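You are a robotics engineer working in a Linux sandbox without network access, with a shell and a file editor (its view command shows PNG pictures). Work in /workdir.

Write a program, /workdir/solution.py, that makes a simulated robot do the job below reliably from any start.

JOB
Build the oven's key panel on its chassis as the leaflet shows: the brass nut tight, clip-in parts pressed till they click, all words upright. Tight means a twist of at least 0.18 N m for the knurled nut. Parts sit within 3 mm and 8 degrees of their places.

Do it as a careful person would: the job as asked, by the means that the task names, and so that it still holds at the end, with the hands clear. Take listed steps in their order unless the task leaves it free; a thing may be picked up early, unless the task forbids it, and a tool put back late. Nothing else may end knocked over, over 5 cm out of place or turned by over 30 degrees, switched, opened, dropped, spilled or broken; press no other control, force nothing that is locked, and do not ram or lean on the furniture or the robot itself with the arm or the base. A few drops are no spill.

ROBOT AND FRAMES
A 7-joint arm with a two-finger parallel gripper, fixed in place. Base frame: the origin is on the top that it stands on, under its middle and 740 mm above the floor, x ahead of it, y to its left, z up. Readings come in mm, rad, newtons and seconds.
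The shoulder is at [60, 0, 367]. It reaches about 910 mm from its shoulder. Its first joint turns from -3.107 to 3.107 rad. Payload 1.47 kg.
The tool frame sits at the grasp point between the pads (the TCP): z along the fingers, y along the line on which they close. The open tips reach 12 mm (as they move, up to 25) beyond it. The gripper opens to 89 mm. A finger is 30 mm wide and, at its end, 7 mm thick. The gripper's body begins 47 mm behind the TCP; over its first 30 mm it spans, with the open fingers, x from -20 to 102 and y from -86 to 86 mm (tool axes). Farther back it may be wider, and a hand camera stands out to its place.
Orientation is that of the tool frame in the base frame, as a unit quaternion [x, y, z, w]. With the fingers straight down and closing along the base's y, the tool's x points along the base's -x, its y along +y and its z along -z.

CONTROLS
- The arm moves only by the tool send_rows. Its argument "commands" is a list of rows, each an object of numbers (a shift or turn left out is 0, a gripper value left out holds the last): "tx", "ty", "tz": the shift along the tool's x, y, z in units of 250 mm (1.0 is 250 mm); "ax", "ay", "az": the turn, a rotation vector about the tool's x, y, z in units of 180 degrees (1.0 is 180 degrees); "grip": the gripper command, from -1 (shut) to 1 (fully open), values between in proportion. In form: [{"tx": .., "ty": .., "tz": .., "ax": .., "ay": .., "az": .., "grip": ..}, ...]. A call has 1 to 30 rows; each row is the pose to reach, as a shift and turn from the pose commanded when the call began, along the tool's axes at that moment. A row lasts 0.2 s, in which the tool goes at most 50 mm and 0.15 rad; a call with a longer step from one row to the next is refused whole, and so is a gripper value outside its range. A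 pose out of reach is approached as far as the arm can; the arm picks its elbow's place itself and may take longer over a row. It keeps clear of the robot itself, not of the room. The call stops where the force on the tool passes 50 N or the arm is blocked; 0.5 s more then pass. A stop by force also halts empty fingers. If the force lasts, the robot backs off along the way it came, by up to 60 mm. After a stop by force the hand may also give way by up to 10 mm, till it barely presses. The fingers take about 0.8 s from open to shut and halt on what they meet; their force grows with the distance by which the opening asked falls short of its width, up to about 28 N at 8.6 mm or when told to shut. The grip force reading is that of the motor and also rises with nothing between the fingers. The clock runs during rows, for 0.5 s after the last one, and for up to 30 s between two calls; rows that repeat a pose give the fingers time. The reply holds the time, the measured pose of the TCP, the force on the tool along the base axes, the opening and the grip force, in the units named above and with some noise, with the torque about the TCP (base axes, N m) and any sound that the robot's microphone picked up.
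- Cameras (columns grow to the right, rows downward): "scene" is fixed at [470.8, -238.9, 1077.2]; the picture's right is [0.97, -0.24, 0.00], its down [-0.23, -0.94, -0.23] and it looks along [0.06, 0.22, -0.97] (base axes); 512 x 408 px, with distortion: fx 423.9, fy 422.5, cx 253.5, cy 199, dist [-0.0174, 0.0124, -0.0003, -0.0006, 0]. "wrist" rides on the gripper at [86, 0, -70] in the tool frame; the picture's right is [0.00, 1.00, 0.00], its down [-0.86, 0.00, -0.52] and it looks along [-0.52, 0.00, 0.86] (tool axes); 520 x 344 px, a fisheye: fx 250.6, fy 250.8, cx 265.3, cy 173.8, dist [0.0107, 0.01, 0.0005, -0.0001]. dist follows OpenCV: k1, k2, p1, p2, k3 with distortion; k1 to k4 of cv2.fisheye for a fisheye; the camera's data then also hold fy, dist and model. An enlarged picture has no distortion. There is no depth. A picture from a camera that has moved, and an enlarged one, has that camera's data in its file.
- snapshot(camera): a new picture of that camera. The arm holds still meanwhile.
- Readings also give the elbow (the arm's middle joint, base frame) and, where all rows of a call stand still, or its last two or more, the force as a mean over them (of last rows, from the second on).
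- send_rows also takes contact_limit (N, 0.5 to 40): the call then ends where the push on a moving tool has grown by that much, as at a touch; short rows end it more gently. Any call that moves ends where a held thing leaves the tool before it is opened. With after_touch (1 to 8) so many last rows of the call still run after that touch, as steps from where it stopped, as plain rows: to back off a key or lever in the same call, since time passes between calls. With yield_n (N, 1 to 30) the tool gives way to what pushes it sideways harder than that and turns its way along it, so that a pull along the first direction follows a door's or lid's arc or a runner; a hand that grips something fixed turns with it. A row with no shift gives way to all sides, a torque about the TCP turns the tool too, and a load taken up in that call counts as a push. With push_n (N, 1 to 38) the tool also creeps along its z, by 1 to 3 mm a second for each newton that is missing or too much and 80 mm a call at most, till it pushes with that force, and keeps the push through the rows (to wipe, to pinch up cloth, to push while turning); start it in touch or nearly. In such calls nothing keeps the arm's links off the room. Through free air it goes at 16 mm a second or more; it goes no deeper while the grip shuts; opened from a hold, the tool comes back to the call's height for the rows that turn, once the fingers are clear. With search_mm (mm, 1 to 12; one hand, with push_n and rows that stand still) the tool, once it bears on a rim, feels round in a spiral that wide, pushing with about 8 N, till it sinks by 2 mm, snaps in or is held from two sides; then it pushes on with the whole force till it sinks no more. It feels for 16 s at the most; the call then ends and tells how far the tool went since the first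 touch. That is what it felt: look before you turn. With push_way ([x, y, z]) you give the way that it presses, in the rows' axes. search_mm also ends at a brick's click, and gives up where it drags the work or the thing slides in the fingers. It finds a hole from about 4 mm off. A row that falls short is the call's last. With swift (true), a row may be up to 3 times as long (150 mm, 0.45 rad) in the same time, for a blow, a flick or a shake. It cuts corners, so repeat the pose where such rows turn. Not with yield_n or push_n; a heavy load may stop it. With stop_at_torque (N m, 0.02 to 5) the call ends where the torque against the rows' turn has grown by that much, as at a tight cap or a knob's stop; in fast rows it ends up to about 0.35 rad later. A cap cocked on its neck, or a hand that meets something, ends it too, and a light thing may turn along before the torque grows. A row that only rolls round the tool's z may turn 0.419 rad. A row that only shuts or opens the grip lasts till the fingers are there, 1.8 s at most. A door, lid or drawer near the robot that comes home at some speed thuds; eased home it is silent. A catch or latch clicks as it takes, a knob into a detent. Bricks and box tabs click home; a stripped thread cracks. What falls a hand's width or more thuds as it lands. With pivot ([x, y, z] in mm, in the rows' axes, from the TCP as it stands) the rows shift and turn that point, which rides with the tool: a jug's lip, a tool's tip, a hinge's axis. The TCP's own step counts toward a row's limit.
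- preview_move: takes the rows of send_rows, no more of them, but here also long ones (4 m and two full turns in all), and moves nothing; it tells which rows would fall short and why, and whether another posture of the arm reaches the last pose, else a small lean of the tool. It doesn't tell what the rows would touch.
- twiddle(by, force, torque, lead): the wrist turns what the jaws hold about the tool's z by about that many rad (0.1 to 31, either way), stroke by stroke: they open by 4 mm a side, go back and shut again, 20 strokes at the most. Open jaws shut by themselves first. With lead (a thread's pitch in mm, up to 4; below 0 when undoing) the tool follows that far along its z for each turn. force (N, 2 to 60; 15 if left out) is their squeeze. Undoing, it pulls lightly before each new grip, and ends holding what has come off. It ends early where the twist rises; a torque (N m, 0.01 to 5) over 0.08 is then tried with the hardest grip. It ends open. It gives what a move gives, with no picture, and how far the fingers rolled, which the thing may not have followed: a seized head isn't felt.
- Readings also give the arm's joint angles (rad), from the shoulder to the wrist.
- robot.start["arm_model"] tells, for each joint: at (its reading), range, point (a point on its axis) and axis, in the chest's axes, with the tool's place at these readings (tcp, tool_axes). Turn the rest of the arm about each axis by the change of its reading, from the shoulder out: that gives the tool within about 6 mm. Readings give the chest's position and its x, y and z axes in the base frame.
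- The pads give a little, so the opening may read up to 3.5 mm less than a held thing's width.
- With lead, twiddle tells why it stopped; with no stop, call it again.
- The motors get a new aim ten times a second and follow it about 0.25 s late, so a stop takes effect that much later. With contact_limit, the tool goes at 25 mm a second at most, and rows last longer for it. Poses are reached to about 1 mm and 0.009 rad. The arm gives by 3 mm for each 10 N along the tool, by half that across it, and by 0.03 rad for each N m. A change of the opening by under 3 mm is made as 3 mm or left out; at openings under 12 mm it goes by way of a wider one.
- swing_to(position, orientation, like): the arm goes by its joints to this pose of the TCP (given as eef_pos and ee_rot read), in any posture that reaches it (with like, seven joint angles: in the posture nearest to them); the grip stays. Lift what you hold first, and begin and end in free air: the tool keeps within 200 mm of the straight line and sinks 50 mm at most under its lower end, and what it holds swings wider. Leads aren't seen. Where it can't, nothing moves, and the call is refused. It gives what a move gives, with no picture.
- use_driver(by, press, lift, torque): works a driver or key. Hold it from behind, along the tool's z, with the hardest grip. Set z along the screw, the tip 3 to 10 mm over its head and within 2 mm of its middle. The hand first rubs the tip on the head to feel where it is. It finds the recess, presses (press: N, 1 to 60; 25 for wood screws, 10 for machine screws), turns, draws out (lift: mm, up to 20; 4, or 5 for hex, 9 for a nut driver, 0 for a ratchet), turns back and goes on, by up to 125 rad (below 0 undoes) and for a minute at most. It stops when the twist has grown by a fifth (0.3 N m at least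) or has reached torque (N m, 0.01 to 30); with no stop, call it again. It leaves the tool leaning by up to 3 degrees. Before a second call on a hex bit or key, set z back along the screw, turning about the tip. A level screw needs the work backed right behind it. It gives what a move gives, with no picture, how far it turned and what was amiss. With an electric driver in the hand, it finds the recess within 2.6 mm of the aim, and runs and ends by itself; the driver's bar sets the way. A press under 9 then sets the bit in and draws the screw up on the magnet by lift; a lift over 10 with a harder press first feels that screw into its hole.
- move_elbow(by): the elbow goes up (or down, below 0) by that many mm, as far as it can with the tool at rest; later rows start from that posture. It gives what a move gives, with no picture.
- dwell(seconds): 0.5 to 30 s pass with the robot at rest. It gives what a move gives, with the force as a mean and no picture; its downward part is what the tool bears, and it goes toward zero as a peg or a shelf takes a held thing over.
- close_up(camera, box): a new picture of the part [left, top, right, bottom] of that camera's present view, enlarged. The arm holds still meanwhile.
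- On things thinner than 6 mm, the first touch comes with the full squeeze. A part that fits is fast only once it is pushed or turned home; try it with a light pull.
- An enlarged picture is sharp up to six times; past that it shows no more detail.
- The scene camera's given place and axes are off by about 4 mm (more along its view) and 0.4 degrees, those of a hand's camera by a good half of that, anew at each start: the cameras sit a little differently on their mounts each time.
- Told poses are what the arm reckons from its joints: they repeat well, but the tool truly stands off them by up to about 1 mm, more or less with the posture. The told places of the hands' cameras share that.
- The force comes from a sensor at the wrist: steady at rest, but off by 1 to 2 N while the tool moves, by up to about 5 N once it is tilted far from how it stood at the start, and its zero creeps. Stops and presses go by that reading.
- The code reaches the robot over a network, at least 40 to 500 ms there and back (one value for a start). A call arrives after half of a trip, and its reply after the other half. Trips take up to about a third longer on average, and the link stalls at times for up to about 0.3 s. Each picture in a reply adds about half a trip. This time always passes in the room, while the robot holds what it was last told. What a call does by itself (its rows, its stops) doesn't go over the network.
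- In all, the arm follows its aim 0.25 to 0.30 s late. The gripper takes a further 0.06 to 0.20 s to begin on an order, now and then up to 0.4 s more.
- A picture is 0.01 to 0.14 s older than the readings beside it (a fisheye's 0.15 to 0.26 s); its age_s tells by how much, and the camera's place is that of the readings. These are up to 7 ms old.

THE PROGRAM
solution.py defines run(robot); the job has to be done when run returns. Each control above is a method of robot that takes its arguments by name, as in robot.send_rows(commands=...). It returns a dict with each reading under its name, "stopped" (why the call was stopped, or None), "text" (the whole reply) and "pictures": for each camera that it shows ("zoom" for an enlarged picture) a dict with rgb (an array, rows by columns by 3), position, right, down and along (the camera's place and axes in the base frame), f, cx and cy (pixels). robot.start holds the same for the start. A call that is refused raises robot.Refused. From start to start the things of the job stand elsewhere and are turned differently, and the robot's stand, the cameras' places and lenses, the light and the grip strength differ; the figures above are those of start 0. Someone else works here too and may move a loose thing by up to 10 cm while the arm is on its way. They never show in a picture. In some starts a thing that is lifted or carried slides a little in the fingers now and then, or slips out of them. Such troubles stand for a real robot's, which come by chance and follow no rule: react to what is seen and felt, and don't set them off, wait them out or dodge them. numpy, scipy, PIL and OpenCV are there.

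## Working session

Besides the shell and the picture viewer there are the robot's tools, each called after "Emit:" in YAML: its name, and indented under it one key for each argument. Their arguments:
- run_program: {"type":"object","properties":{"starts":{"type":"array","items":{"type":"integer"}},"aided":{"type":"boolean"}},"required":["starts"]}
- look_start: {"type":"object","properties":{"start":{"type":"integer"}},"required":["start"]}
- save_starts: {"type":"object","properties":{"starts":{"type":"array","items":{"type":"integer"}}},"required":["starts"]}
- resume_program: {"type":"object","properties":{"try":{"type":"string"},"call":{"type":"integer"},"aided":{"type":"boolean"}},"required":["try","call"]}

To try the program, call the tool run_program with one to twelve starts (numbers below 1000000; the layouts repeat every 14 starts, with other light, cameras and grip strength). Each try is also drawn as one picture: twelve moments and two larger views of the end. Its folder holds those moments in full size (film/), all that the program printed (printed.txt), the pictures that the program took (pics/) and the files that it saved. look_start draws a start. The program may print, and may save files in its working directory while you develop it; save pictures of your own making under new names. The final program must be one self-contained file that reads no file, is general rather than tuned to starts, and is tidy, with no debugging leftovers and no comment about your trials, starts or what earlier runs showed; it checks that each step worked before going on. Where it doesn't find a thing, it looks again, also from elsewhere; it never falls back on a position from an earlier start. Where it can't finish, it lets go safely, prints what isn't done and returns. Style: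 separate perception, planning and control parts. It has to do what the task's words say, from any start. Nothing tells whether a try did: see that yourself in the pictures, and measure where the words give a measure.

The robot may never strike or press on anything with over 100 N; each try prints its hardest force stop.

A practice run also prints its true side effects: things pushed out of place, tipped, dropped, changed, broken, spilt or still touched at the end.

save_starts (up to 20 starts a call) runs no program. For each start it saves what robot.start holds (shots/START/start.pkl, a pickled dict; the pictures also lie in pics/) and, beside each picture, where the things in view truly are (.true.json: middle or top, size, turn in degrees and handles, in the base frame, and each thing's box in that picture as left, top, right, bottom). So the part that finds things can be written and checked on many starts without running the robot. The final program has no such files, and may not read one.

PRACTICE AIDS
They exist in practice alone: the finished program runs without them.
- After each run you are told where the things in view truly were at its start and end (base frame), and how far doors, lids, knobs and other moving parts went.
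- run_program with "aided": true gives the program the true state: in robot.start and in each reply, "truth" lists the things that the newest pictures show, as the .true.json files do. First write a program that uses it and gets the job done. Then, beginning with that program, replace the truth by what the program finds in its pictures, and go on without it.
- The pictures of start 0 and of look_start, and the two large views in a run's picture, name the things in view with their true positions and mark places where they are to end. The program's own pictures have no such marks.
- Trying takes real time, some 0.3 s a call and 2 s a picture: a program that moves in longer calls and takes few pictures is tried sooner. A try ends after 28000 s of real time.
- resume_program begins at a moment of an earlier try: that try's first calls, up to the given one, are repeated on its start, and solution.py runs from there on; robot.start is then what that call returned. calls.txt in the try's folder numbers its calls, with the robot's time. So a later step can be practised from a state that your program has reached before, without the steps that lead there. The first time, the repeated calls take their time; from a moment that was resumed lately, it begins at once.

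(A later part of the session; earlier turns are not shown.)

```bash
cd /workdir && cat src/52_plan.py
```

```text
STANDOFF = 75.0    # how far back along the fingers a reach begins and ends
CARRY_HEIGHT = 30.0    # of a carried part over the table; the tallest loose part passes under it


def clearance(things, points, pads, reach=12.0, floor=True):
    """For each row of points, how far it keeps from the things, less each point's pad; reach at the most."""
    pads = np.broadcast_to(pads, points.shape[:-1])
    gaps = np.minimum(points[..., 2] - pads + 3.0 if floor else pads + reach, reach)
    grow, low, high = reach + pads.max(), points.min((0, 1)), points.max((0, 1))
    for shape, place in things:
        corners = apply(place, box_corners(*shape.bounds))
        first, last = corners.min(0) - grow, corners.max(0) + grow
        if (first < high).all() and (last > low).all():
            near = points[..., 2] < last[2]
            near[near] = ((points[near] > first) & (points[near] < last)).all(-1)
            if near.any():
                gaps[near] = np.minimum(gaps[near], shape.gap(apply(inverse(place), points[near])) - pads[near])
    return gaps.min(-1)


@lru_cache(maxsize=None)
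def hand_points(opening, step):
    """Points over the hand, each with the room that it needs."""
    fingers, palm = finger_shape(opening).skin(step), palm_shape(opening).skin(20.0)
    return np.r_[fingers, palm], np.r_[np.zeros(len(fingers)), np.full(len(palm), 4.0)]


@lru_cache(maxsize=None)
def tip_points(opening):
    """Points round the ends of the fingers."""
    sides = (opening / 2, opening / 2 + 7, -opening / 2, -opening / 2 - 7)
    return np.array(list(itertools.product(np.linspace(-15, 15, 7), sides, [tip_reach(opening)])))


def carried(tools, points):
    return points @ tools[:, :3, :3].transpose(0, 2, 1) + tools[:, None, :3, 3]


def backed(tool, by):
    return tool @ pose((0, 0, -by))


def outward(frame):
    """A half turn for a frame whose x points back at the robot, where the wrist is at its limit; otherwise none."""
    return flat_pose(0, 0, 0, np.pi * (frame[0, 0] < -0.5))


@dataclass
class Grasp:
    place: np.ndarray            # the part's pose
    hold: np.ndarray             # the tool's pose in the part's frame
    widths: tuple                # the least and the most that the shut jaws may read
    opening: float
    direct: bool                 # the part can be fitted as it is held
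    cost: float
    landing: tuple = (np.eye(4), np.eye(4))    # on a spot of the table: its pose as it is let go, and then at rest
    joints: np.ndarray = None    # of the arm at the standoff

    @property
    def tool(self):
        return self.place @ self.hold

    @property
    def parting(self):
        """The opening that lets the part go on the table."""
        return min(self.widths[1] + 9, FULL_OPENING)


def hold_on(body, across, pitch, offset, tips):
    """A hold across the body's width (0) or length (1), or None where the pads would get too little of it."""
    width, length = body.size[1 - across], body.size[across]
    turn = tool_pose((0, 0, 0), across * np.pi / 2, pitch)
    tip = tip_reach(width)
    height = tips - apply(turn, [(-15, 0, tip), (15, 0, tip)])[:, 2].min()
    pad = apply(turn, list(itertools.product(np.arange(-14, 15.0), [0], tip - np.arange(2.5, 25)))) + height * UP
    pad = pad[pad[:, 2] < body.deck][:, [across, 2]]
    if len(pad) == 0:
        return None
    middle = pad[:, 0].mean() - offset
    bite = pad[np.abs(pad[:, 0] - middle) < (1.5 if body.round else length / 2 - 2)]
    if len(bite) < (8 if body.round else 24) or np.ptp(bite[:, 1]) < 2.0:
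        return None
    return shifted(turn, height * UP - middle * heading(across * np.pi / 2))


def settled(hold):
    """A hold as it is once the pads have turned the part square to them and centred it."""
    hold = flat_pose(0, 0, 0, -wrap(np.arctan2(hold[1, 1], hold[0, 1]), np.pi / 2)) @ hold
    return hold @ pose((0, inverse(hold)[1, 3] + 4 * hold[2, 1], 0))


@lru_cache(maxsize=None)
def holds_for(body):
    """The ways to hold a body: (hold, least and most width between the pads, whether it suits the fitting, cost)."""
    holds = []
    heights = sorted({body.tips, 2.0, max(body.deck - 5.5, 2.0)})
    for across, pitch, offset, tips in itertools.product(
            (0,) if body.round else (0, 1), (0, 15, 25, 35, 45, 55, -12, -20),
            (0, -4, 4, -8, 8, -12, 12, -16, 16), heights):
        width, hold = body.size[1 - across], hold_on(body, across, np.radians(pitch), offset, tips)
        if hold is None or width > FULL_OPENING - 4:
            continue
        suits = across == 0 and pitch == 0 and abs(offset) <= 4 and tips >= body.tips
        cost = 0.3 * abs(offset) + abs(pitch) / 12 + 0.5 * across + (0.4 * (tips - body.tips) if suits else 0.15 * tips)
        holds.append((hold, (width, width), suits, cost))
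        if offset == 0 and tips == 2.0 and width > 20:
            holds += [(*askew, False, cost + extra) for *askew, extra in askew_holds(body, hold, across)]
    return holds


def askew_holds(body, hold, across):
    """For tight corners: the hand leans towards one finger, or is turned against the part's sides."""
    width = body.size[1 - across]
    tip = tip_reach(width)
    twists = (0,) if body.round else (0, 15, -15, 30, -30)
    for lean, twist in itertools.product(np.radians((0, 7, -7)), np.radians(twists)):
        span = (width + 30 * abs(np.sin(twist))) / np.cos(twist) + 12 * abs(lean)
        bites = abs(lean) * (span + 10) < body.size[2] - 7
        bites = bites and (span * abs(np.sin(twist)) + 30 < max(body.size[:2]) or not twist)
        if (lean or twist) and bites and span < FULL_OPENING - 4:
            leaning = hold @ pose((0, 0, tip), (lean, 0, 0)) @ pose((0, 0, -tip))
            leaning = shifted(leaning, abs(lean) * (span / 2 + 10) * UP)
            yield flat_pose(0, 0, 0, twist) @ leaning, (body.head[1 - across], span), 40 * abs(lean) + 12 * abs(twist)


def landings(body, held):
    """Ways to put down a body that lies so in the tool frame: (its pose as it is let go, as it comes to lie, cost).

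    It may be let go on an edge, if it is sure to fall from there on one of its faces.
    """
    for pitch in np.radians(np.arange(-30, 63, 4)):
        let_go = body.on_ground(tool_pose((0, 0, 0), 0, pitch) @ held)
        lying = body.on_face(let_go)
        rising = np.abs(let_go[2, :3])
        _, beside, face = np.argsort(rising)
        tilt, tipping = np.arccos(min(rising[face], 1.0)), np.arctan2(body.size[beside], body.size[face])
        if tilt < np.clip(tipping - 0.11, 0.06, 0.6):
            quarter_turns = 1 - round(lying[2, 2])
            yield let_go, lying, 25 * quarter_turns + 8 * (tilt / tipping) ** 2 + 4 * tilt + 2 * abs(pitch)


def rescues(body, place, axis, side):
    """Grasps of a body that lies any way round, with the jaws closing along one of its axes."""
    width, across = body.size[axis], side * place[:3, axis]
    face = body.centre + grid(max(body.size) * 0.6, 1.0, np.delete(np.eye(3), axis, 0))
    face = face[np.all([body.solid.gap(face + np.eye(3)[axis] * by * (width / 2 - 0.3)) < 0 for by in (-1, 1)], axis=0)]
    if len(face) == 0 or width > FULL_OPENING - 4:
        return
    for pitch in np.radians(np.arange(-25, 58, 5)):
        turn = tool_pose(apply(place, body.centre), np.arctan2(across[0], -across[1]), 0, -np.arcsin(across[2]))
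        turn = turn @ pose(turn=(0, pitch, 0))
        held = inverse(turn) @ place
        contact = apply(held, face)[:, ::2]
        depths = contact[:, 1].min() + 4.5 * 1.12 ** np.arange(15)
        tips = np.array(list(itertools.product(np.arange(-18, 19, 2.0), depths)))
        from_tips = contact - tips[:, None]
        bite = ((np.abs(from_tips[..., 0]) < 14) & (from_tips[..., 1] < -2.5)).sum(1)
        ends = box_corners((-15, -width / 2 - 9, 0), (15, width / 2 + 9, 0))[::2]
        corners = np.insert(tips, 1, 0, axis=1)[:, None] + ends
        costs, ways = np.full(len(tips), np.inf), [None] * len(tips)
        for *landing, cost in landings(body, held):
            better = (apply(landing[0] @ inverse(held), corners)[..., 2].min(1) > 1.0) & (cost < costs)
            costs[better], ways = cost, [landing if new else old for new, old in zip(better, ways)]
        costs += 100 / np.maximum(bite, 1) + 0.05 * np.abs(tips[:, 0]) + 2 * abs(pitch) + 4 * abs(across[2])
        for index in np.nonzero((bite >= 10) & (apply(turn, corners)[..., 2].min(1) > 1.2) & (costs < np.inf))[0]:
            hold = inverse(held) @ pose((tips[index, 0], 0, tips[index, 1] - tip_reach(width)))
            for gap, gap_cost in ((4, 0), (2, 1.5)):
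                yield Grasp(place, hold, (width, width + 1), min(width + 2 * gap, FULL_OPENING), False,
                            costs[index] + gap_cost, ways[index])


class Planner:
    REGRASP_COST = 10.0
    EASY_ROOM = 3.5

    def __init__(self, kinematics, scene):
        self.kinematics, self.scene = kinematics, scene

    def hand_room(self, tool, opening, things, backs=(0, 12, 28, 50, STANDOFF)):
        """The least clearance of the hand on its way along the fingers to a pose."""
        points, pads = hand_points(round(opening), 3.5)
        return clearance(things, carried(np.array([backed(tool, by) for by in backs]), points), pads).min()

    def arm_room(self, joints, opening, things, load=()):
        """The clearance of the hand, its load and the forearm for rows of joint angles."""
        tools, centres, _ = self.kinematics.forward(joints)
        points, pads = hand_points(round(opening), 8.0)
        points, pads = np.r_[points, np.reshape(load, (-1, 3))], np.r_[pads, np.zeros(len(load))]
        ends = [centres[:, 3], centres[:, 5], tools[:, :3, 3] - 150 * tools[:, :3, 2]]
        links = np.stack([a + (b - a) * share for a, b in zip(ends, ends[1:]) for share in (0.25, 0.5, 0.75, 1)], 1)
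        return np.minimum(clearance(things, carried(tools, points), pads), clearance(things, links, np.full(8, 55.0)))

    def reachable(self, tools, choices=None):
        """Joint angles at the standoffs of tool poses, and the first posture (or -1) that goes on to each pose."""
        ends = np.reshape([(backed(tool, STANDOFF), tool) for tool in tools], (-1, 2, 4, 4))
        found, postures = np.zeros((len(ends), 7)), np.full(len(ends), -1)
        for posture, (_, kept) in enumerate(self.kinematics.POSTURES[:choices]):
            within_radius = 330 if kept == 4 else 760 if posture else np.inf
            left = (postures < 0) & (np.linalg.norm(ends[:, 1, :2, 3], axis=1) < within_radius)
            if left.any():
                joints, within = self.kinematics.solve(ends[left], posture)
                found[left] = joints[::2]
                smooth = np.abs(joints[::2] - joints[1::2]).max(1) < 1.0
                postures[left] = np.where(within[::2] & within[1::2] & smooth, posture, -1)
        return found, postures

    def suits_seat(self, part, hold, width):
        """Whether a part held so can be put home and let go, even if the hand is a little off along the part."""
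        tool, things = self.scene.seat(part) @ hold, self.scene.things(part)
        return all(self.hand_room(tool @ pose((off, 0, 0)), opening, things, (0,)) > 0.6
                   for off in (-2, 2) for opening in (width, width + RELEASE))

    def grasps(self, part, place):
        """Every grasp of a part at a pose, before the room and the arm's reach are considered."""
        body = part.body
        if not stands(place):
            turns = np.arange(0, np.pi, np.pi / 12) if body.round else (0,)
            for turn, axis, side in itertools.product(turns, range(3), (1, -1)):
                turned = body.tidied(place) @ flat_pose(0, 0, 0, turn)
                if abs(turned[2, axis]) < 0.55 and not (body.round and (axis == 0 or axis == 2 and turn)):
                    yield from rescues(body, turned, axis, side)
            return
        turns = np.arange(0, 2 * np.pi, np.pi / 12) - yaw_of(place) if body.round else (0, np.pi)
        facing = outward(self.scene.seat(part))
        for hold, widths, suits, cost in holds_for(body):
            hold = facing @ hold
            suits = suits and self.suits_seat(part, hold, widths[0])
            for turn, (gap, gap_cost) in itertools.product(turns, ((5, 0), (3, 0.7), (1.8, 2))):
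                turned = flat_pose(0, 0, 0, turn)
                direct = suits and not (part.worded and turn)
                frames = (place, turned @ hold) if part.worded else (place @ turned, hold)
                yield Grasp(*frames, widths, min(widths[1] + 2 * gap, FULL_OPENING), direct,
                            cost + gap_cost + self.REGRASP_COST * (not direct))

    def grasp(self, part, joints_now, biases=(), spare=0.8):
        """The best grasp of a loose part; biases are (tool pose, cost) pairs for grasps turned like that pose."""
        things, best = self.scene.things(part), None
        grasps = list(self.grasps(part, self.scene.loose[part]))
        for grasp, (tool, cost) in itertools.product(grasps, biases):
            grasp.cost += cost * (np.vdot(tool[:3, :3], grasp.tool[:3, :3]) > 1 + 2 * np.cos(0.2))
        grasps.sort(key=lambda grasp: grasp.cost)
        for first in range(0, len(grasps), 150):
            if best and grasps[first].cost > best.cost:
                break
            batch = grasps[first:first + 150]
            tips = np.array([apply(grasp.tool, tip_points(round(grasp.opening))) for grasp in batch])
            batch = list(itertools.compress(batch, clearance(things, tips, 0.0, 2.0) > spare))
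            for grasp, joints, posture in zip(batch, *self.reachable([grasp.tool for grasp in batch])):
                grasp.joints = joints
                grasp.cost += 0.5 * np.abs(joints - joints_now).max() + 2 * np.clip(abs(joints[4]) - 0.8, 0, 1)
                grasp.cost += (posture > 0) * (1 + self.REGRASP_COST * grasp.direct)
                grasp.direct &= posture == 0
                beaten = best and grasp.cost >= best.cost
                if posture < 0 or beaten or self.hand_room(grasp.tool, grasp.opening, things, (0,)) < spare:
                    continue
                room = min(self.hand_room(grasp.tool, grasp.opening, things),
                           self.arm_room(joints[None], grasp.opening, things)[0])
                grasp.cost += max(4.0 - room, 0) ** 2
                letting_go = grasp.landing[0] @ grasp.hold
                lands = grasp.direct or self.hand_room(letting_go, grasp.parting, [], (0,)) > self.EASY_ROOM
                if room > spare and lands and (not best or grasp.cost < best.cost):
                    best = grasp
        return best

    def rest_spots(self, part, grasp, near):
        """Free spots of the table for a held part; the best are near and let it be taken next the way it is fitted."""
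        scene, (let_go, lying) = self.scene, grasp.landing
        things, radius = scene.things(part), np.hypot(*part.body.size[:2]) / 2
        spots = np.array(list(itertools.product(np.arange(-270, 271, 15.0), np.arange(-165, 141, 15.0), [0])))
        across = np.sign(spots[:, 0]) != np.sign(apply(inverse(scene.chassis), near)[0])
        spots = apply(scene.chassis, spots) * (1, 1, 0)
        room = clearance(things, spots[:, None] + UP * [[6], [106]], np.zeros(2), 200.0, floor=False) - radius
        awkward = np.abs(np.linalg.norm(spots[:, :2] - self.kinematics.points[0, :2], axis=1) - 490) - 120
        costs = np.linalg.norm(spots - near, axis=1) / 100 + 2 * across
        costs += np.maximum(awkward, 0) / 20 - np.minimum(room, 35) / 12
        following = (after for after in sorted(self.grasps(part, lying), key=lambda after: after.cost)
                     if self.hand_room(after.tool, after.opening, []) > self.EASY_ROOM)
        following = list(itertools.islice(following, 1 if stands(lying) else 12))
        tool, others = let_go @ grasp.hold, []
        turns = yaw_of(grasp.tool) - yaw_of(tool) + np.pi / 6 * np.array(sorted(range(-5, 7), key=abs))
        free = (room > 10) & (scene.from_edge(spots) > 60)
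        for spot in spots[free][np.argsort(costs[free])]:
            frames = np.array([flat_pose(*spot, turn) for turn in turns])
            for frame in itertools.compress(frames, self.easy(frames @ tool, itertools.repeat(grasp.parting), things)):
                afters = [frame @ after.tool for after in following]
                if any(self.easy(afters, [after.opening for after in following], things)):
                    yield frame
                else:
                    others.append(frame)
        yield from others

    def rest_spot(self, part, grasp, joints, start, blocked):
        """Where to set a held part down, away from blocked points and if possible at the end of a low path; or None."""
        spots = (spot for spot in self.rest_spots(part, grasp, start[:3, 3] * (1, 1, 0))
                 if all(np.linalg.norm(spot[:3, 3] - point) > 50 for point in blocked))
        first = None
        for spot in itertools.islice(spots, 24):
            goal = shifted(spot @ grasp.landing[0], CARRY_HEIGHT * UP)
            if self.carry(part, grasp, joints, start, goal, vias=1) is not None:
                return spot
            first = spot if first is None else first
        return first

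    def easy(self, tools, openings, things):
        """For one tool pose after the other, whether it is reached with room to spare and without a twisted wrist."""
        for tool, opening, joints, posture in zip(tools, openings, *self.reachable(tools, 1)):
            roll, spin = (1.65, 2.85) if tool[2, 2] > -0.8 else (1.0, 2.4)
            yield (posture == 0 and joints[3] > 0.95 and abs(joints[4]) < roll and abs(joints[6]) < spin
                   and self.hand_room(tool, opening, things) > self.EASY_ROOM
                   and self.arm_room(joints[None], opening, things)[0] > self.EASY_ROOM)

    def vias(self, part, start, goal, count):
        """Points to go by, the best first: ways that are short and pass little over things or near the table's edge."""
        vias = list(itertools.product(np.arange(-300, 301, 25.0), np.arange(-175, 151, 25.0), [0]))
        vias = np.r_[apply(self.scene.chassis, vias), [(start + goal) / 2]] * (1, 1, 0)
        shares, costs = (np.arange(10)[:, None] + 0.5) / 10, 0
        for end in (start * (1, 1, 0), goal * (1, 1, 0)):
            points = (vias[:, None] + shares * (end - vias[:, None])).reshape(-1, 3)
            columns = points[:, None] + UP * [[6], [85]]
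            gaps = clearance(self.scene.things(part), columns, part.body.size[1] / 2, floor=False)
            risk = 2.5 * np.clip(1 - gaps / 12, 0, 1) + 4 * np.clip(1 - self.scene.from_edge(points) / 70, 0, 1)
            costs = costs + np.linalg.norm(end - vias, axis=1) * (1 + risk.reshape(len(vias), -1).mean(1))
        for _ in range(count):
            via = vias[np.argmin(costs)]
            costs = costs + 1000 * (np.linalg.norm(vias - via, axis=1) < 55)
            yield via

    def low_path(self, part, grasp, start, via, goal, turn, at_via):
        """Tool poses that take a held part by a via, just over what is on the way, turning it before or at the via."""
        body, centre = part.body, lambda place: apply(place, part.body.centre) * (1, 1, 0)
        tilt = turn_of(inverse(start) @ flat_pose(0, 0, 0, -turn) @ goal)
        stops = [(centre(start), 0), (via, 0 if at_via else 1), (via, 1), (centre(goal), 1)]
        places = [start]
        for (a, first), (b, last) in zip(stops, stops[1:]):
            angle = (last - first) * (abs(turn) + np.linalg.norm(tilt))
            count = int(np.ceil(max(np.linalg.norm(b - a) / 24, angle / 0.135)))
            for share in np.arange(1, count + 1) / max(count, 1):
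                done = first + share * (last - first)
                lying = body.on_ground(flat_pose(0, 0, 0, done * turn) @ start @ pose(turn=done * tilt))
                places.append(shifted(lying, a + share * (b - a) + CARRY_HEIGHT * UP))
        places[0] = shifted(body.on_ground(start), centre(start) + CARRY_HEIGHT * UP)
        points = np.r_[body.skin(), apply(grasp.hold, hand_points(round(grasp.widths[0]), 8.0)[0])]
        lifts = np.arange(0, 56, 5.0)
        tried = carried(np.array([shifted(place, lift * UP) for place in places for lift in lifts]), points)
        gaps = clearance(self.scene.things(part, fixtures=False), tried, 0.0, floor=False)
        clear = gaps.reshape(len(places), -1) > 7.5
        needed = ndimage.maximum_filter1d(np.where(clear.any(1), lifts[np.argmax(clear, 1)], lifts[-1]), 3)
        needed[0] = max(needed[0], start[2, 3] - places[0][2, 3])
        needed[-1] = max(needed[-1], goal[2, 3] - places[-1][2, 3])
        return np.array([shifted(place, lift * UP) for place, lift in zip(places, needed)] + [goal]) @ grasp.hold

    def carry(self, part, grasp, joints, start, goal, vias=6):
        """A low path for a held part that the arm can follow from its present joint angles, or None."""
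        things, load = self.scene.things(part), apply(inverse(grasp.hold), part.body.skin())
        turn = wrap(np.arctan2(*(goal @ grasp.hold)[1::-1, 1]) - np.arctan2(*(start @ grasp.hold)[1::-1, 1]))
        for via, at_via in itertools.product(self.vias(part, start[:3, 3], goal[:3, 3], vias), (False, True)):
            for way in (turn, turn - 2 * np.pi * np.sign(turn)):
                path = self.low_path(part, grasp, start, via, goal, way, at_via)
                angles = self.kinematics.trace(path, joints)
                if angles is not None:
                    room = self.arm_room(np.r_[joints[None], angles], grasp.widths[0], things, load)
                    if room[1:-1].min() > min(room[0] - 1, 5):
                        return path
                    break
        return None

    def raised(self, joints):
        """Joint angles for a few places above the tool, some of them drawn towards the middle of the arm's reach."""
        tool = self.kinematics.forward(joints[None])[0][0]
        out = np.r_[tool[:2, 3] - self.kinematics.points[0, :2], 0]
        goals = [shifted(tool, up * UP + unit(out) * np.clip(470 - np.linalg.norm(out), -by, by))
                 for up, by in ((60, 0), (90, 50), (130, 110), (140, 0), (220, 200), (240, 0))]
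        found, within = self.kinematics.follow(np.array(goals), np.tile(joints, (len(goals), 1)))
        return [[]] + [[angles] for angles in found[within]]

    def route(self, start, goal, opening, things, load=()):
        """Rows of joint angles that lead from the start to the goal, clear of the things."""
        middle = list(self.kinematics.solve(tool_pose(apply(self.scene.chassis, (0, -60, 280)), 0.0))[0])
        ways = [first + between + last
                for between in ([], middle) for first in self.raised(start) for last in self.raised(goal)]
        best = (-6.0, None)
        for way in sorted(ways, key=len):
            ends = np.array([start, *way, goal])
            path = np.concatenate([np.linspace(a, b, int(np.abs(b - a).max() / 0.06) + 2)
                                   for a, b in zip(ends, ends[1:])])
            room = self.arm_room(path, opening, things, load)
            heights = self.kinematics.forward(path)[0][:, 2, 3]
            sag = min(heights[0], heights[-1], 150.0) - heights.min()
            spare = room.min() - min(room[0], room[-1], 10.0) - max(sag - 8, 0) / 8
            if spare > best[0] and room.min() > min(room[0], room[-1], 0.0) - 1:
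                best = (spare, ends[1:])
            if spare > -1.0:
                break
        return best[1]
```

```bash
cd /workdir && cat src/00_head.py src/20_product.py src/39_scene.py src/50_kinematics.py
```

```text
"""Builds the microwave oven key panel on its chassis, in the order of the leaflet.

Lengths are in mm, angles in rad unless a name says otherwise, poses are 4x4 matrices.
The file has five parts: geometry, product data, perception, planning and control.
"""
import itertools
import re
from dataclasses import dataclass, field
from functools import cached_property, lru_cache

import cv2
import numpy as np
from scipy import ndimage, sparse
from scipy.spatial.transform import Rotation



# =============================================================================
# Product data: the parts, the chassis and the leaflet's steps
# =============================================================================
# A part's frame has its origin in the middle of its underside and x the way its words read.
# The chassis' frame has its origin in the middle of the plate's top and y towards the display.

PLATE_HEIGHT, WOOD_SIZE = 24.0, (139.5, 278.5)
THREAD_PITCH, NUT_TORQUE = 1.0, 0.25    # mm, and N m with a margin over the 0.18 asked for
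DISPLAY_Y, KEYS_Y, WELLS_Y, OPEN_Y = 101.7, 33.67, -81.34, -114.37
BEEPER_AT, SHAFT_AT = (-34.0, -14.36), (0.0, -40.35)
KEY_PITCH = (26.0, 14.5)
UP_FACE = (0, 1)
KEY_PLACES = [(i * KEY_PITCH[0], j * KEY_PITCH[1]) for j in (1, -1) for i in (-1, 0, 1)]


@dataclass(eq=False)
class Body:
    """What parts of one build have in common."""
    size: tuple
    shape: Shape
    entry: float         # how far above home it can first meet something
    guided: float        # how far above home it is safely within its guides
    tips: float          # height of the finger tips over its underside while it is fitted
    round: bool = False
    deck: float = None   # height of the face that has its outline, if that is not its top
    head: tuple = None   # length and width of a block on that face, which the jaws may take instead
    prod: tuple = None   # height and heading of the shut finger tips where they press on it
    coiled: bool = False
    either_end: bool = False    # it is the same upside down
    hollow: float = None        # depth of its hollow underside, whose floor has a bore

    def __post_init__(self):
        self.deck, self.head = self.deck or self.size[2], self.head or self.size[:2]
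        self.prod = self.prod or (self.size[2], -np.pi / 2)
        self.centre = UP * self.size[2] / 2
        self.flip = self.rolled((np.pi, 0, 0))
        self.solid = Shape().post(self.size[0] / 2, 0, self.size[2]) if self.round else self.shape

    def outline(self, grow=0.0, z=0.0, step=3.0):
        """Points round the body's footprint."""
        a, b = self.size[0] / 2 + grow, self.size[1] / 2 + grow
        if self.round:
            angles = np.linspace(0, 2 * np.pi, int(2 * np.pi * a / step) + 4, endpoint=False)
            return np.c_[a * np.cos(angles), a * np.sin(angles), 0 * angles + z]
        xs, ys = np.linspace(-a, a, int(2 * a / step) + 2), np.linspace(-b, b, int(2 * b / step) + 2)
        return np.array([(x, y, z) for x in xs for y in (-b, b)] + [(x, y, z) for x in (-a, a) for y in ys[1:-1]])

    def corners(self, grow=0.0):
        a, b = self.size[0] / 2 + grow, self.size[1] / 2 + grow
        return box_corners((-a, -b, 0), (a, b, self.size[2]))

    def skin(self):
        """Points over the body's sides and underside."""
        rings = [self.outline(-inset, 0.0, 7.0) for inset in np.arange(0, self.size[1] / 2, 7.0)]
        return np.concatenate(rings + [self.outline(0.0, z, 7.0) for z in (self.size[2] / 2, self.size[2])])

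    def rolled(self, turn):
        """A turn about the body's centre."""
        return pose(self.centre, turn) @ pose(-self.centre)

    def tidied(self, place):
        """Of the poses that look alike, the one that is most upright and, if the body is round, has its y level."""
        if self.either_end and place[2, 2] < 0:
            place = place @ self.flip
        return place @ flat_pose(0, 0, 0, np.arctan2(place[2, 1], place[2, 0])) if self.round else place

    def on_ground(self, turn):
        """The pose of the body, turned so, that touches the table with its centre over the origin."""
        place = pose(turn=turn_of(turn)) @ pose(-self.centre)
        return shifted(place, -apply(place, self.corners())[:, 2].min() * UP)

    def on_face(self, place):
        """The pose in which the body lies on the table on the face that looks down the most."""
        place = self.tidied(place)
        face = np.argmax(np.abs(place[2, :3]))
        lying = self.on_ground(turn_between(np.sign(place[2, face]) * place[:3, face], UP) @ place)
        return shifted(lying, apply(place, self.centre) * (1, 1, 0))


@dataclass(eq=False)
class Part:
    name: str
    body: Body
    colour: tuple              # red, green and blue, with the table's grey as one
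    seat: tuple                # its origin on the chassis when it is home
    mark: np.ndarray = None    # what is printed on its top
    worded: bool = False
    joint: str = "clip"        # or "thread", or "rest" for a part that only lies on its place
    turn: float = 0.0          # heading of the hand on the chassis while a round part is fitted


MARK_SCALE = 4    # pixels of a mark to the mm


def stroke_mark(size, strokes, width, light=True):
    """A printed sign, drawn from strokes; rows run with y."""
    fine = 8 * MARK_SCALE
    image = np.zeros((size[1] * fine, size[0] * fine), np.uint8)
    lines = [np.round((np.array(stroke) + np.array(size) / 2) * fine).astype(np.int32) for stroke in strokes]
    cv2.polylines(image, lines, False, 255, int(width * fine))
    return cv2.resize(image, None, fx=1 / 8, fy=1 / 8, interpolation=cv2.INTER_AREA) * np.float32(1 if light else -1)


def hole_mark(diameter):
    return stroke_mark((int(diameter) + 6,) * 2, [[(0, -0.05), (0, 0.05)]], diameter, light=False)


LETTERS = {
    "S": [[(1, .8), (.75, 1), (.25, 1), (0, .78), (.2, .56), (.8, .44), (1, .22), (.75, 0), (.25, 0), (0, .2)]],
    "T": [[(0, 1), (1, 1)], [(.5, 1), (.5, 0)]],
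    "O": [[(0, .3), (0, .7), (.28, 1), (.72, 1), (1, .7), (1, .3), (.72, 0), (.28, 0), (0, .3)]],
    "P": [[(0, 0), (0, 1), (.75, 1), (1, .8), (1, .6), (.75, .4), (0, .4)]],
    "A": [[(0, 0), (.5, 1), (1, 0)], [(.15, .3), (.85, .3)]],
    "R": [[(0, 0), (0, 1), (.7, 1), (.92, .82), (.92, .62), (.7, .45), (0, .45)], [(.55, .45), (1, 0)]],
    "E": [[(1, 0), (0, 0), (0, 1), (1, 1)], [(0, .5), (.9, .5)]],
    "N": [[(0, 0), (0, 1), (1, 0), (1, 1)]],
}


def word_mark(word, spans, height):
    width = 0.19 * height
    strokes = [(left + width / 2, (width - height) / 2) + np.array(stroke) * (right - left - width, height - width)
               for letter, (left, right) in zip(word, spans) for stroke in LETTERS[letter]]
    return stroke_mark((int(spans[-1][1]) * 2 + 2, 10), strokes, width)


def cap_marks():
    """The signs on the six small caps, in the order of the key card."""
    around, along = np.linspace(0, 2 * np.pi, 25), np.linspace(-5.7, 5.7, 25)
    circle = np.c_[np.cos(around), np.sin(around)]
    signs = [([[4.2 * circle[k], -4.2 * circle[k]] for k in (2, 6, 10)], True),
             ([np.c_[along, y - 0.7 * np.sin(along * 1.15)] for y in (-2.8, 0, 2.8)], True),
             ([[(-2.7, 4.2), (2.7, 4.2), (-2.7, -4.2), (2.7, -4.2), (-2.7, 4.2)]], False),
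             ([[(-3.5, 0), (3.5, 0)]], False),
             ([radius * circle for radius in (4.4, 1.8, 1.0, 0.3)], True),
             ([[(-3.5, 0), (3.5, 0)], [(0, -3.5), (0, 3.5)]], True)]
    return [stroke_mark((15, 10), strokes, 1.1, light) for strokes, light in signs]


def washer_shape(radius, bore, height, chamfer):
    shape = Shape().turned([(bore + 1, 0), (radius - chamfer, 0), (radius, chamfer), (radius, height - chamfer),
                            (radius - chamfer, height), (bore + 1, height), (bore, height - 1),
                            (bore, 1), (bore + 1, 0)])
    shape.posts.pop()
    return shape


def peg_shape(radius, height, foot, head, **look):
    return Shape().turned([(0, 0), (radius - foot, 0), (radius, foot), (radius, height - head),
                           (radius - head, height), (0, height)], **look)


def spring_shape():
    shape = Shape().turned([(0, 0), (5.4, 0), (5.4, 13.5), (0, 13.5)], count=16)
    return shape.circle(4.2, 13.5, UP_FACE, (-1, 0), count=16)


def key_shape(size):
    return Shape().box(size[:2], 0, size[2], bevel=0.5)


def display_board_shape():
    shape = Shape().box((66, 28), 6.9, 8.5, bevel=0.3)
    return shape.box((49.5, 18.8), 8.5, 16.4, bevel=0.3).box((50, 18), 0, 6.9, bevel=0.3)


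def switch_board_shape():
    shape = Shape().box((72, 47), 6.9, 8.5, bevel=0.3).box((40, 18), 0, 6.9, bevel=0.3)
    for at in KEY_PLACES:
        shape.rim((10, 10), 12.5, 1, at, bevel=0.4, step=5).block((10, 10), 8.5, 12.5, at)
    return shape


def frame_shape():
    shape = Shape().box((88, 58), 0, 18, bevel=0.5).rim((82, 52), 0, -1, inward=True)
    for at in KEY_PLACES:
        shape.rim((20.8, 14.8), 18, 1, at, inward=True, bevel=0.3, step=5)
    return shape


def cover_shape():
    shape = Shape().box((84, 44), 0, 20, bevel=0.4).rim((78, 38), 0, -1, inward=True)
    return shape.rim((56.5, 24.4), 20, 1, inward=True, weight=2.0)


def chassis_shape():
    shape = Shape().box((95, 264), -11, 0.4, bevel=1.0, step=9, weight=0.3).block(WOOD_SIZE, -PLATE_HEIGHT, -11)
    shape.collar((56.7, 24.7), (50.5, 18.5), 0.6, 5.8, (0, DISPLAY_Y), tone=1, bevel=0.75)
    shape.collar((46.7, 24.7), (40.5, 18.5), 0.6, 5.8, (0, KEYS_Y), tone=1, bevel=0.75)
    for side in (-1, 1):
        for x, y, length in ((37.2, DISPLAY_Y, 37.2), (39.2, KEYS_Y, 51.2), (23.2, OPEN_Y, 19.3)):
            shape.box((3, length), 0.6, 5.8, (side * x, y), tone=1, bevel=1.06)
        for y in (-90, 90):
            shape.block((22, 25), -11, 2, (side * 58.6, y))
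        shape.collar((38.65, 22.65), (32.5, 16.55), 0.6, 6.9, (side * 25, WELLS_Y), bevel=0.75)
        shape.turned([(0, 0.4), (3.05, 0.4), (3.05, 9.7), (1.85, 10.9), (0, 10.9)], (side * 12.5, OPEN_Y),
                     tone=1, count=12)
    shape.turned([(7.22, 0.6), (9.45, 0.6), (10.35, 1.5), (10.35, 4), (9.45, 4.9), (8.12, 4.9), (7.22, 4),
                  (7.22, 1.8), (8, 0.6)], BEEPER_AT, tone=1)
    shape.turned([(0, 0.4), (5, 0.4), (5, 18), (3.4, 19.6), (3, 19.6), (3, 27.2), (1.8, 28.4), (0, 28.4)], SHAFT_AT,
                 count=16, weight=0.5)
    return shape


def leaflet_shape():
    """A leaning sheet's frame has its origin in the middle of its foot and y up the sheet."""
    shape = Shape().rim((421, 298), 0, 1, (0, 149), step=12).block((421, 298), -100, 0, (0, 149))
    for x, y0 in ((-202, 8), (-101, 95), (1, 8), (103, 95), (204, 8)):
        shape.edge((x, y0, 0), (x, 270, 0), UP, (1, 0, 0), step=15, weight=0.5)
    return shape.rim((34, 67), 0, 1, (104, 46), step=6)


def card_shape():
    shape = Shape().rim((201, 201), 0, 1, (0, 100), step=12).block((201, 201), -100, 0, (0, 100))
    return shape.rim((178, 160), 0, 1, (0, 88), step=10).rim((164, 76), 0, 1, (0, 99), step=10, weight=0.5)


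CHASSIS = chassis_shape()
SHEET_LEAN = pose(turn=(np.radians(60), 0, 0))
# Each sheet's shape, and where it may stand: a middle in the chassis' frame, a distance and an angle.
SHEETS = [(leaflet_shape(), (0, 230), 200, 20), (card_shape(), (350, 230), 210, 50)]
ROBOT_STAND = (Shape().block((400, 346), 68, 102, (-59, 43)).block((320, 230), 0, 70, (-50, 10))
               .post(72, 100, 440, (60, 0)))


def leaflet_steps():
    """The parts in the order in which the leaflet has them fitted."""
    gold, green, slate = (1.05, 0.78, 0.24), (0.30, 0.68, 0.38), (0.46, 0.50, 0.58)
    beeper = Body((14, 14, 13), peg_shape(7, 13.3, 0.8, 0.6).circle(1.4, 13.3, UP_FACE, UP_FACE, count=8, weight=3),
                  5, 3.3, 6.5, round=True)
    switch_board = Body((72, 47, 12.5), switch_board_shape(), 6, 4.3, 2.5, deck=8.5, prod=(8.5, 0.0))
    display_board = Body((66, 28, 16.4), display_board_shape(), 6, 4.3, 2.5, deck=8.5, head=(49.5, 18.8))
    ring = Body((46, 46, 7.6), washer_shape(23.1, 5.35, 7.6, 0.85), 23, 1.5, 1.8, round=True)
    spring = Body((11, 11, 14), spring_shape(), 11, 1.5, 7, round=True, coiled=True, either_end=True)
    nut = Body((25.5, 25.5, 9), washer_shape(12.65, 5.26, 9.2, 0.8), 16, 8.5, 2.0, round=True)
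    frame = Body((88, 58, 18), frame_shape(), 12, 4.3, 6)
    cover = Body((84, 44, 20), cover_shape(), 14, 4.3, 9)
    cap = Body((20, 14, 16), key_shape((20, 14, 16)), 6, 4.9, 10)
    key = Body((32, 16, 17), key_shape((32, 16, 17)), 7, 5.4, 9.5)
    bar = Body((56, 26, 18), key_shape((56, 26, 18)), 14, 4.3, 9)
    knob = Body((36, 36, 21), peg_shape(18.1, 21.3, 0.8, 0.1).circle(14.4, 0, (0, -1), (-1, 0)),
                19, 6.3, 8, round=True, hollow=9.5)
    caps = {"blue": (0.38, 0.70, 1.08), "orange": (1.33, 0.74, 0.27), "yellow": (1.36, 1.16, 0.33),
            "white": (1.33, 1.33, 1.28), "purple": (0.78, 0.52, 0.93), "black": (0.27, 0.27, 0.27)}
    colon = stroke_mark((4, 14), [[(0, y - 0.1), (0, y + 0.1)] for y in (1.2, -4.45)], 2.0)
    start = word_mark("START", [(-12.5, -8), (-7.6, -3.1), (-3.2, 1.8), (2.6, 7.4), (7.8, 12.3)], 5.4)
    stop = word_mark("STOP", [(-12.4, -7), (-6.4, -1), (-0.7, 5.8), (6.7, 12)], 6.4)
    opens = word_mark("OPEN", [(-14.8, -7.4), (-6.1, -0.1), (1.1, 7.1), (8.3, 14.7)], 7.4)
    return [
        Part("beeper", beeper, gold, (*BEEPER_AT, 0), hole_mark(2.8)),
        Part("switch board", switch_board, green, (0, KEYS_Y, 0)),
        Part("display board", display_board, green, (0, DISPLAY_Y, 0), colon, worded=True),
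        Part("scale ring", ring, (1.3, 1.3, 1.3), (*SHAFT_AT, 0), joint="rest", turn=np.radians(-75)),
        Part("left spring", spring, (0.7, 0.7, 0.7), (-12.5, OPEN_Y, 0), joint="rest"),
        Part("right spring", spring, (0.7, 0.7, 0.7), (12.5, OPEN_Y, 0), joint="rest"),
        Part("knurled nut", nut, gold, (*SHAFT_AT, 7.6), joint="thread"),
        Part("key frame", frame, slate, (0, KEYS_Y, 0)),
        Part("display cover", cover, slate, (0, DISPLAY_Y, 0)),
        *[Part(f"{name} cap", cap, colour, (x, KEYS_Y + y, 12), mark)
          for (name, colour), (x, y), mark in zip(caps.items(), KEY_PLACES, cap_marks())],
        Part("START key", key, (0.36, 0.88, 0.45), (25, WELLS_Y, 0), start, worded=True),
        Part("STOP key", key, (1.12, 0.33, 0.30), (-25, WELLS_Y, 0), stop, worded=True),
        Part("OPEN key", bar, slate, (0, OPEN_Y, 0), opens, worded=True),
        Part("timer knob", knob, (0.3, 0.3, 0.3), (*SHAFT_AT, 8.7)),
    ]


# The hand, in the tool frame.

FULL_OPENING = 89.0
RELEASE = 4.5    # how much the jaws open to let a fitted part go


def tip_reach(opening):
    """How far the finger tips stand beyond the TCP; the fingers swing on links as they shut."""
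    return np.sqrt(55.0 ** 2 - (opening / 2 - 9.0) ** 2) - 30.0


def finger_shape(opening):
    shape, tip = Shape(), tip_reach(opening)
    for side, (width, thickness, back, front) in itertools.product((-1, 1), ((30, 7, 38, 0), (18, 13, 38, 10))):
        shape.block((width, thickness), tip - back, tip - front, (0, side * (opening + thickness) / 2))
    return shape


def palm_shape(opening):
    """The fingers' links, the gripper's body and the camera on its stalk."""
    shape, tip = Shape(), tip_reach(opening)
    for side, (thickness, back, front) in itertools.product((-1, 1), ((22, 50, 38), (35, 62, 50))):
        shape.block((34, thickness), tip - back, tip - front, (0, side * (opening + thickness) / 2))
    shape.block((34, 106 + 0.76 * opening), -95, tip - 62).block((40, 112), -77, -47).block((60, 116), -105, -77)
    shape.block((76, 116), -200, -105).block((38, 48), -138, -85, (-39, 0))
    return shape.block((40, 30), -98, -57, (90, 0)).block((50, 14), -130, -85, (55, 0))


@dataclass
class Scene:
    """What is known of the bench."""
    chassis: np.ndarray
    table: np.ndarray                              # its colour
    edge: float                                    # its front edge, as a y of the chassis' frame
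    fixtures: list                                 # (shape, pose) of what is never moved
    loose: dict = field(default_factory=dict)      # poses of the parts on the table
    fitted: list = field(default_factory=list)     # the parts on the chassis

    def things(self, but=None, fixtures=True):
        parts = {**self.loose, **{part: self.seat(part) for part in self.fitted}}
        return ([(CHASSIS, self.chassis)] + self.fixtures * fixtures
                + [(part.body.solid, place) for part, place in parts.items() if part is not but])

    def neighbours(self, part, within):
        """The loose parts that stand near a loose part, the nearest first."""
        points = apply(self.loose[part], part.body.skin())
        gaps = {other: other.body.solid.gap(apply(inverse(place), points)).min()
                for other, place in self.loose.items() if other is not part}
        return sorted((other for other in gaps if gaps[other] < within), key=gaps.get)

    def from_edge(self, points):
        """How far points lie inside the table's front edge."""
        return apply(inverse(self.chassis), points)[..., 1] - self.edge

    def assembly(self):
        """The chassis and the parts on it as one shape."""
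        shape = Shape().add(CHASSIS, (0, 0, 0))
        for part in self.fitted:
            shape.add(part.body.shape, part.seat)
        return shape

    def seat(self, part):
        return self.chassis @ flat_pose(*part.seat, part.turn)

    def over_seat(self, part, place):
        """How far a part at a pose is above its home, if it is over its place and the right way round; else None."""
        body, offset = part.body, inverse(self.seat(part)) @ part.body.tidied(place)
        turn = 0.0 if body.round else wrap(yaw_of(offset), np.pi * (1 + part.worded))
        x, y, z = apply(offset, body.centre) - body.centre
        return z if offset[2, 2] > 0.98 and abs(turn) < 0.12 and np.hypot(x, y) < 2.8 and z > -2.5 else None

    def in_guides(self, part):
        """Whether a loose part is on its place and needs a push at the most."""
        height = self.over_seat(part, self.loose[part])
        return height is not None and height < (part.body.guided + 0.5 if part.joint == "clip" else 2.0)

    def mark_fitted(self, part):
        del self.loose[part]
        self.fitted.append(part)


# =============================================================================
# Planning: what the arm reaches, what the hand would meet, and how to take a part
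# =============================================================================

class Kinematics:
    """The arm's joints, from the model that the robot gives at the start."""

    # Joint angles to start from, and the joint that keeps its angle. The first posture has the elbow up. Two turn
    # the wrist outward, which lets the hand come close to the robot's stand, and two swing the elbow aside.
    POSTURES = [((0, 0.4, 0, 2.0, 0, 0.8, 0), 2),
                ((0, 0.4, 0, 2.9, 2.5, 0.1, 0), 4), ((0, 0.4, 0, 2.9, -2.5, 0.1, 0), 4),
                ((0, 0.4, 0.7, 2.0, 0, 0.8, 0), 2), ((0, 0.4, -0.7, 2.0, 0, 0.8, 0), 2)]

    def __init__(self, start):
        model = start["arm_model"]
        chest = pose(start["chest position"])
        chest[:3, :3] = np.transpose(start["chest axes"])
        self.zero, self.limits = np.array(model["at"]), np.array(model["range"])
        self.points, self.axes = apply(chest, model["point"]), unit(model["axis"]) @ chest[:3, :3].T
        self.tool = pose(apply(chest, model["tcp"]))
        self.tool[:3, :3] = chest[:3, :3] @ Rotation.from_matrix(np.transpose(model["tool_axes"])).as_matrix()

    def forward(self, joints):
        """Tool poses, joint points and joint axes for rows of joint angles."""
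        T = np.tile(np.eye(4), (len(joints), 1, 1))
        points, axes = [], []
        for point, axis, angle in zip(self.points, self.axes, (joints - self.zero).T):
            points.append(T[:, :3, :3] @ point + T[:, :3, 3])
            axes.append(T[:, :3, :3] @ axis)
            step = np.tile(np.eye(4), (len(joints), 1, 1))
            step[:, :3, :3] = Rotation.from_rotvec(angle[:, None] * axis).as_matrix()
            step[:, :3, 3] = point - step[:, :3, :3] @ point
            T = T @ step
        return T @ self.tool, np.stack(points, 1), np.stack(axes, 1)

    def solve(self, goals, posture=0):
        """Joint angles for tool poses in one of the postures, and whether each is reached with something to spare."""
        goals = np.reshape(goals, (-1, 4, 4))
        wrist = goals[:, :3, 3] - 200 * goals[:, :3, 2] - self.points[0]
        seed, kept = self.POSTURES[posture]
        joints = np.tile(np.array(seed, float), (len(goals), 1))
        azimuth = np.arctan2(wrist[:, 1], wrist[:, 0])
        joints[:, 0] = azimuth - 0.7 * joints[:, 2]
        joints[:, 6] = wrap(azimuth - joints[:, 4] - np.arctan2(goals[:, 1, 1], goals[:, 0, 1]) + np.pi / 2)
        joints, within = self.follow(goals, joints, kept)
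        return joints, within & (np.abs(joints[:, 1] - seed[1]) < (0.6 if kept == 4 else 1.6))

    def follow(self, goals, joints, kept=None):
        """Like solve, but from given joint angles."""
        joints, free = joints.copy(), np.arange(7) != kept
        for _ in range(30):
            tools, points, axes = self.forward(joints)
            turn = Rotation.from_matrix(goals[:, :3, :3] @ tools[:, :3, :3].transpose(0, 2, 1)).as_rotvec()
            miss = np.c_[goals[:, :3, 3] - tools[:, :3, 3], 300 * turn]
            if np.abs(miss).max() < 0.05:
                break
            slopes = np.concatenate([np.cross(axes, tools[:, None, :3, 3] - points), 300 * axes], 2)[:, free]
            damped = slopes @ slopes.transpose(0, 2, 1) + 100 * np.eye(free.sum())
            step = np.linalg.solve(damped, slopes @ miss[..., None])[..., 0]
            joints[:, free] += step / np.maximum(np.abs(step).max(1, keepdims=True) / 0.5, 1)
        joints[:, 6] = wrap(joints[:, 6])
        shoulder, elbow, wrist = points[:, 1], points[:, 3], points[:, 5]
        length = lambda v: np.linalg.norm(v, axis=1)
        spare = length(elbow - shoulder) + length(wrist - elbow) - length(wrist - shoulder)
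        within = ((joints > self.limits[:, 0] + 0.08) & (joints < self.limits[:, 1] - 0.08)).all(1)
        return joints, within & (length(miss) < 1.0) & (spare > 8)

    def trace(self, path, joints):
        """Joint angles along a path of tool poses, the elbow up where it can be; None where the arm can't follow."""
        rows = [joints]
        for goal in path:
            for seed, kept in ((rows[-1] * (1, 1, 0.8, 1, 1, 1, 1), 2), (rows[-1], None)):
                (angles,), (within,) = self.follow(goal[None], seed[None], kept)
                if within and np.abs(angles - rows[-1]).max() < 0.6:
                    rows.append(angles)
                    break
            else:
                return None
        return np.array(rows[1:])
```

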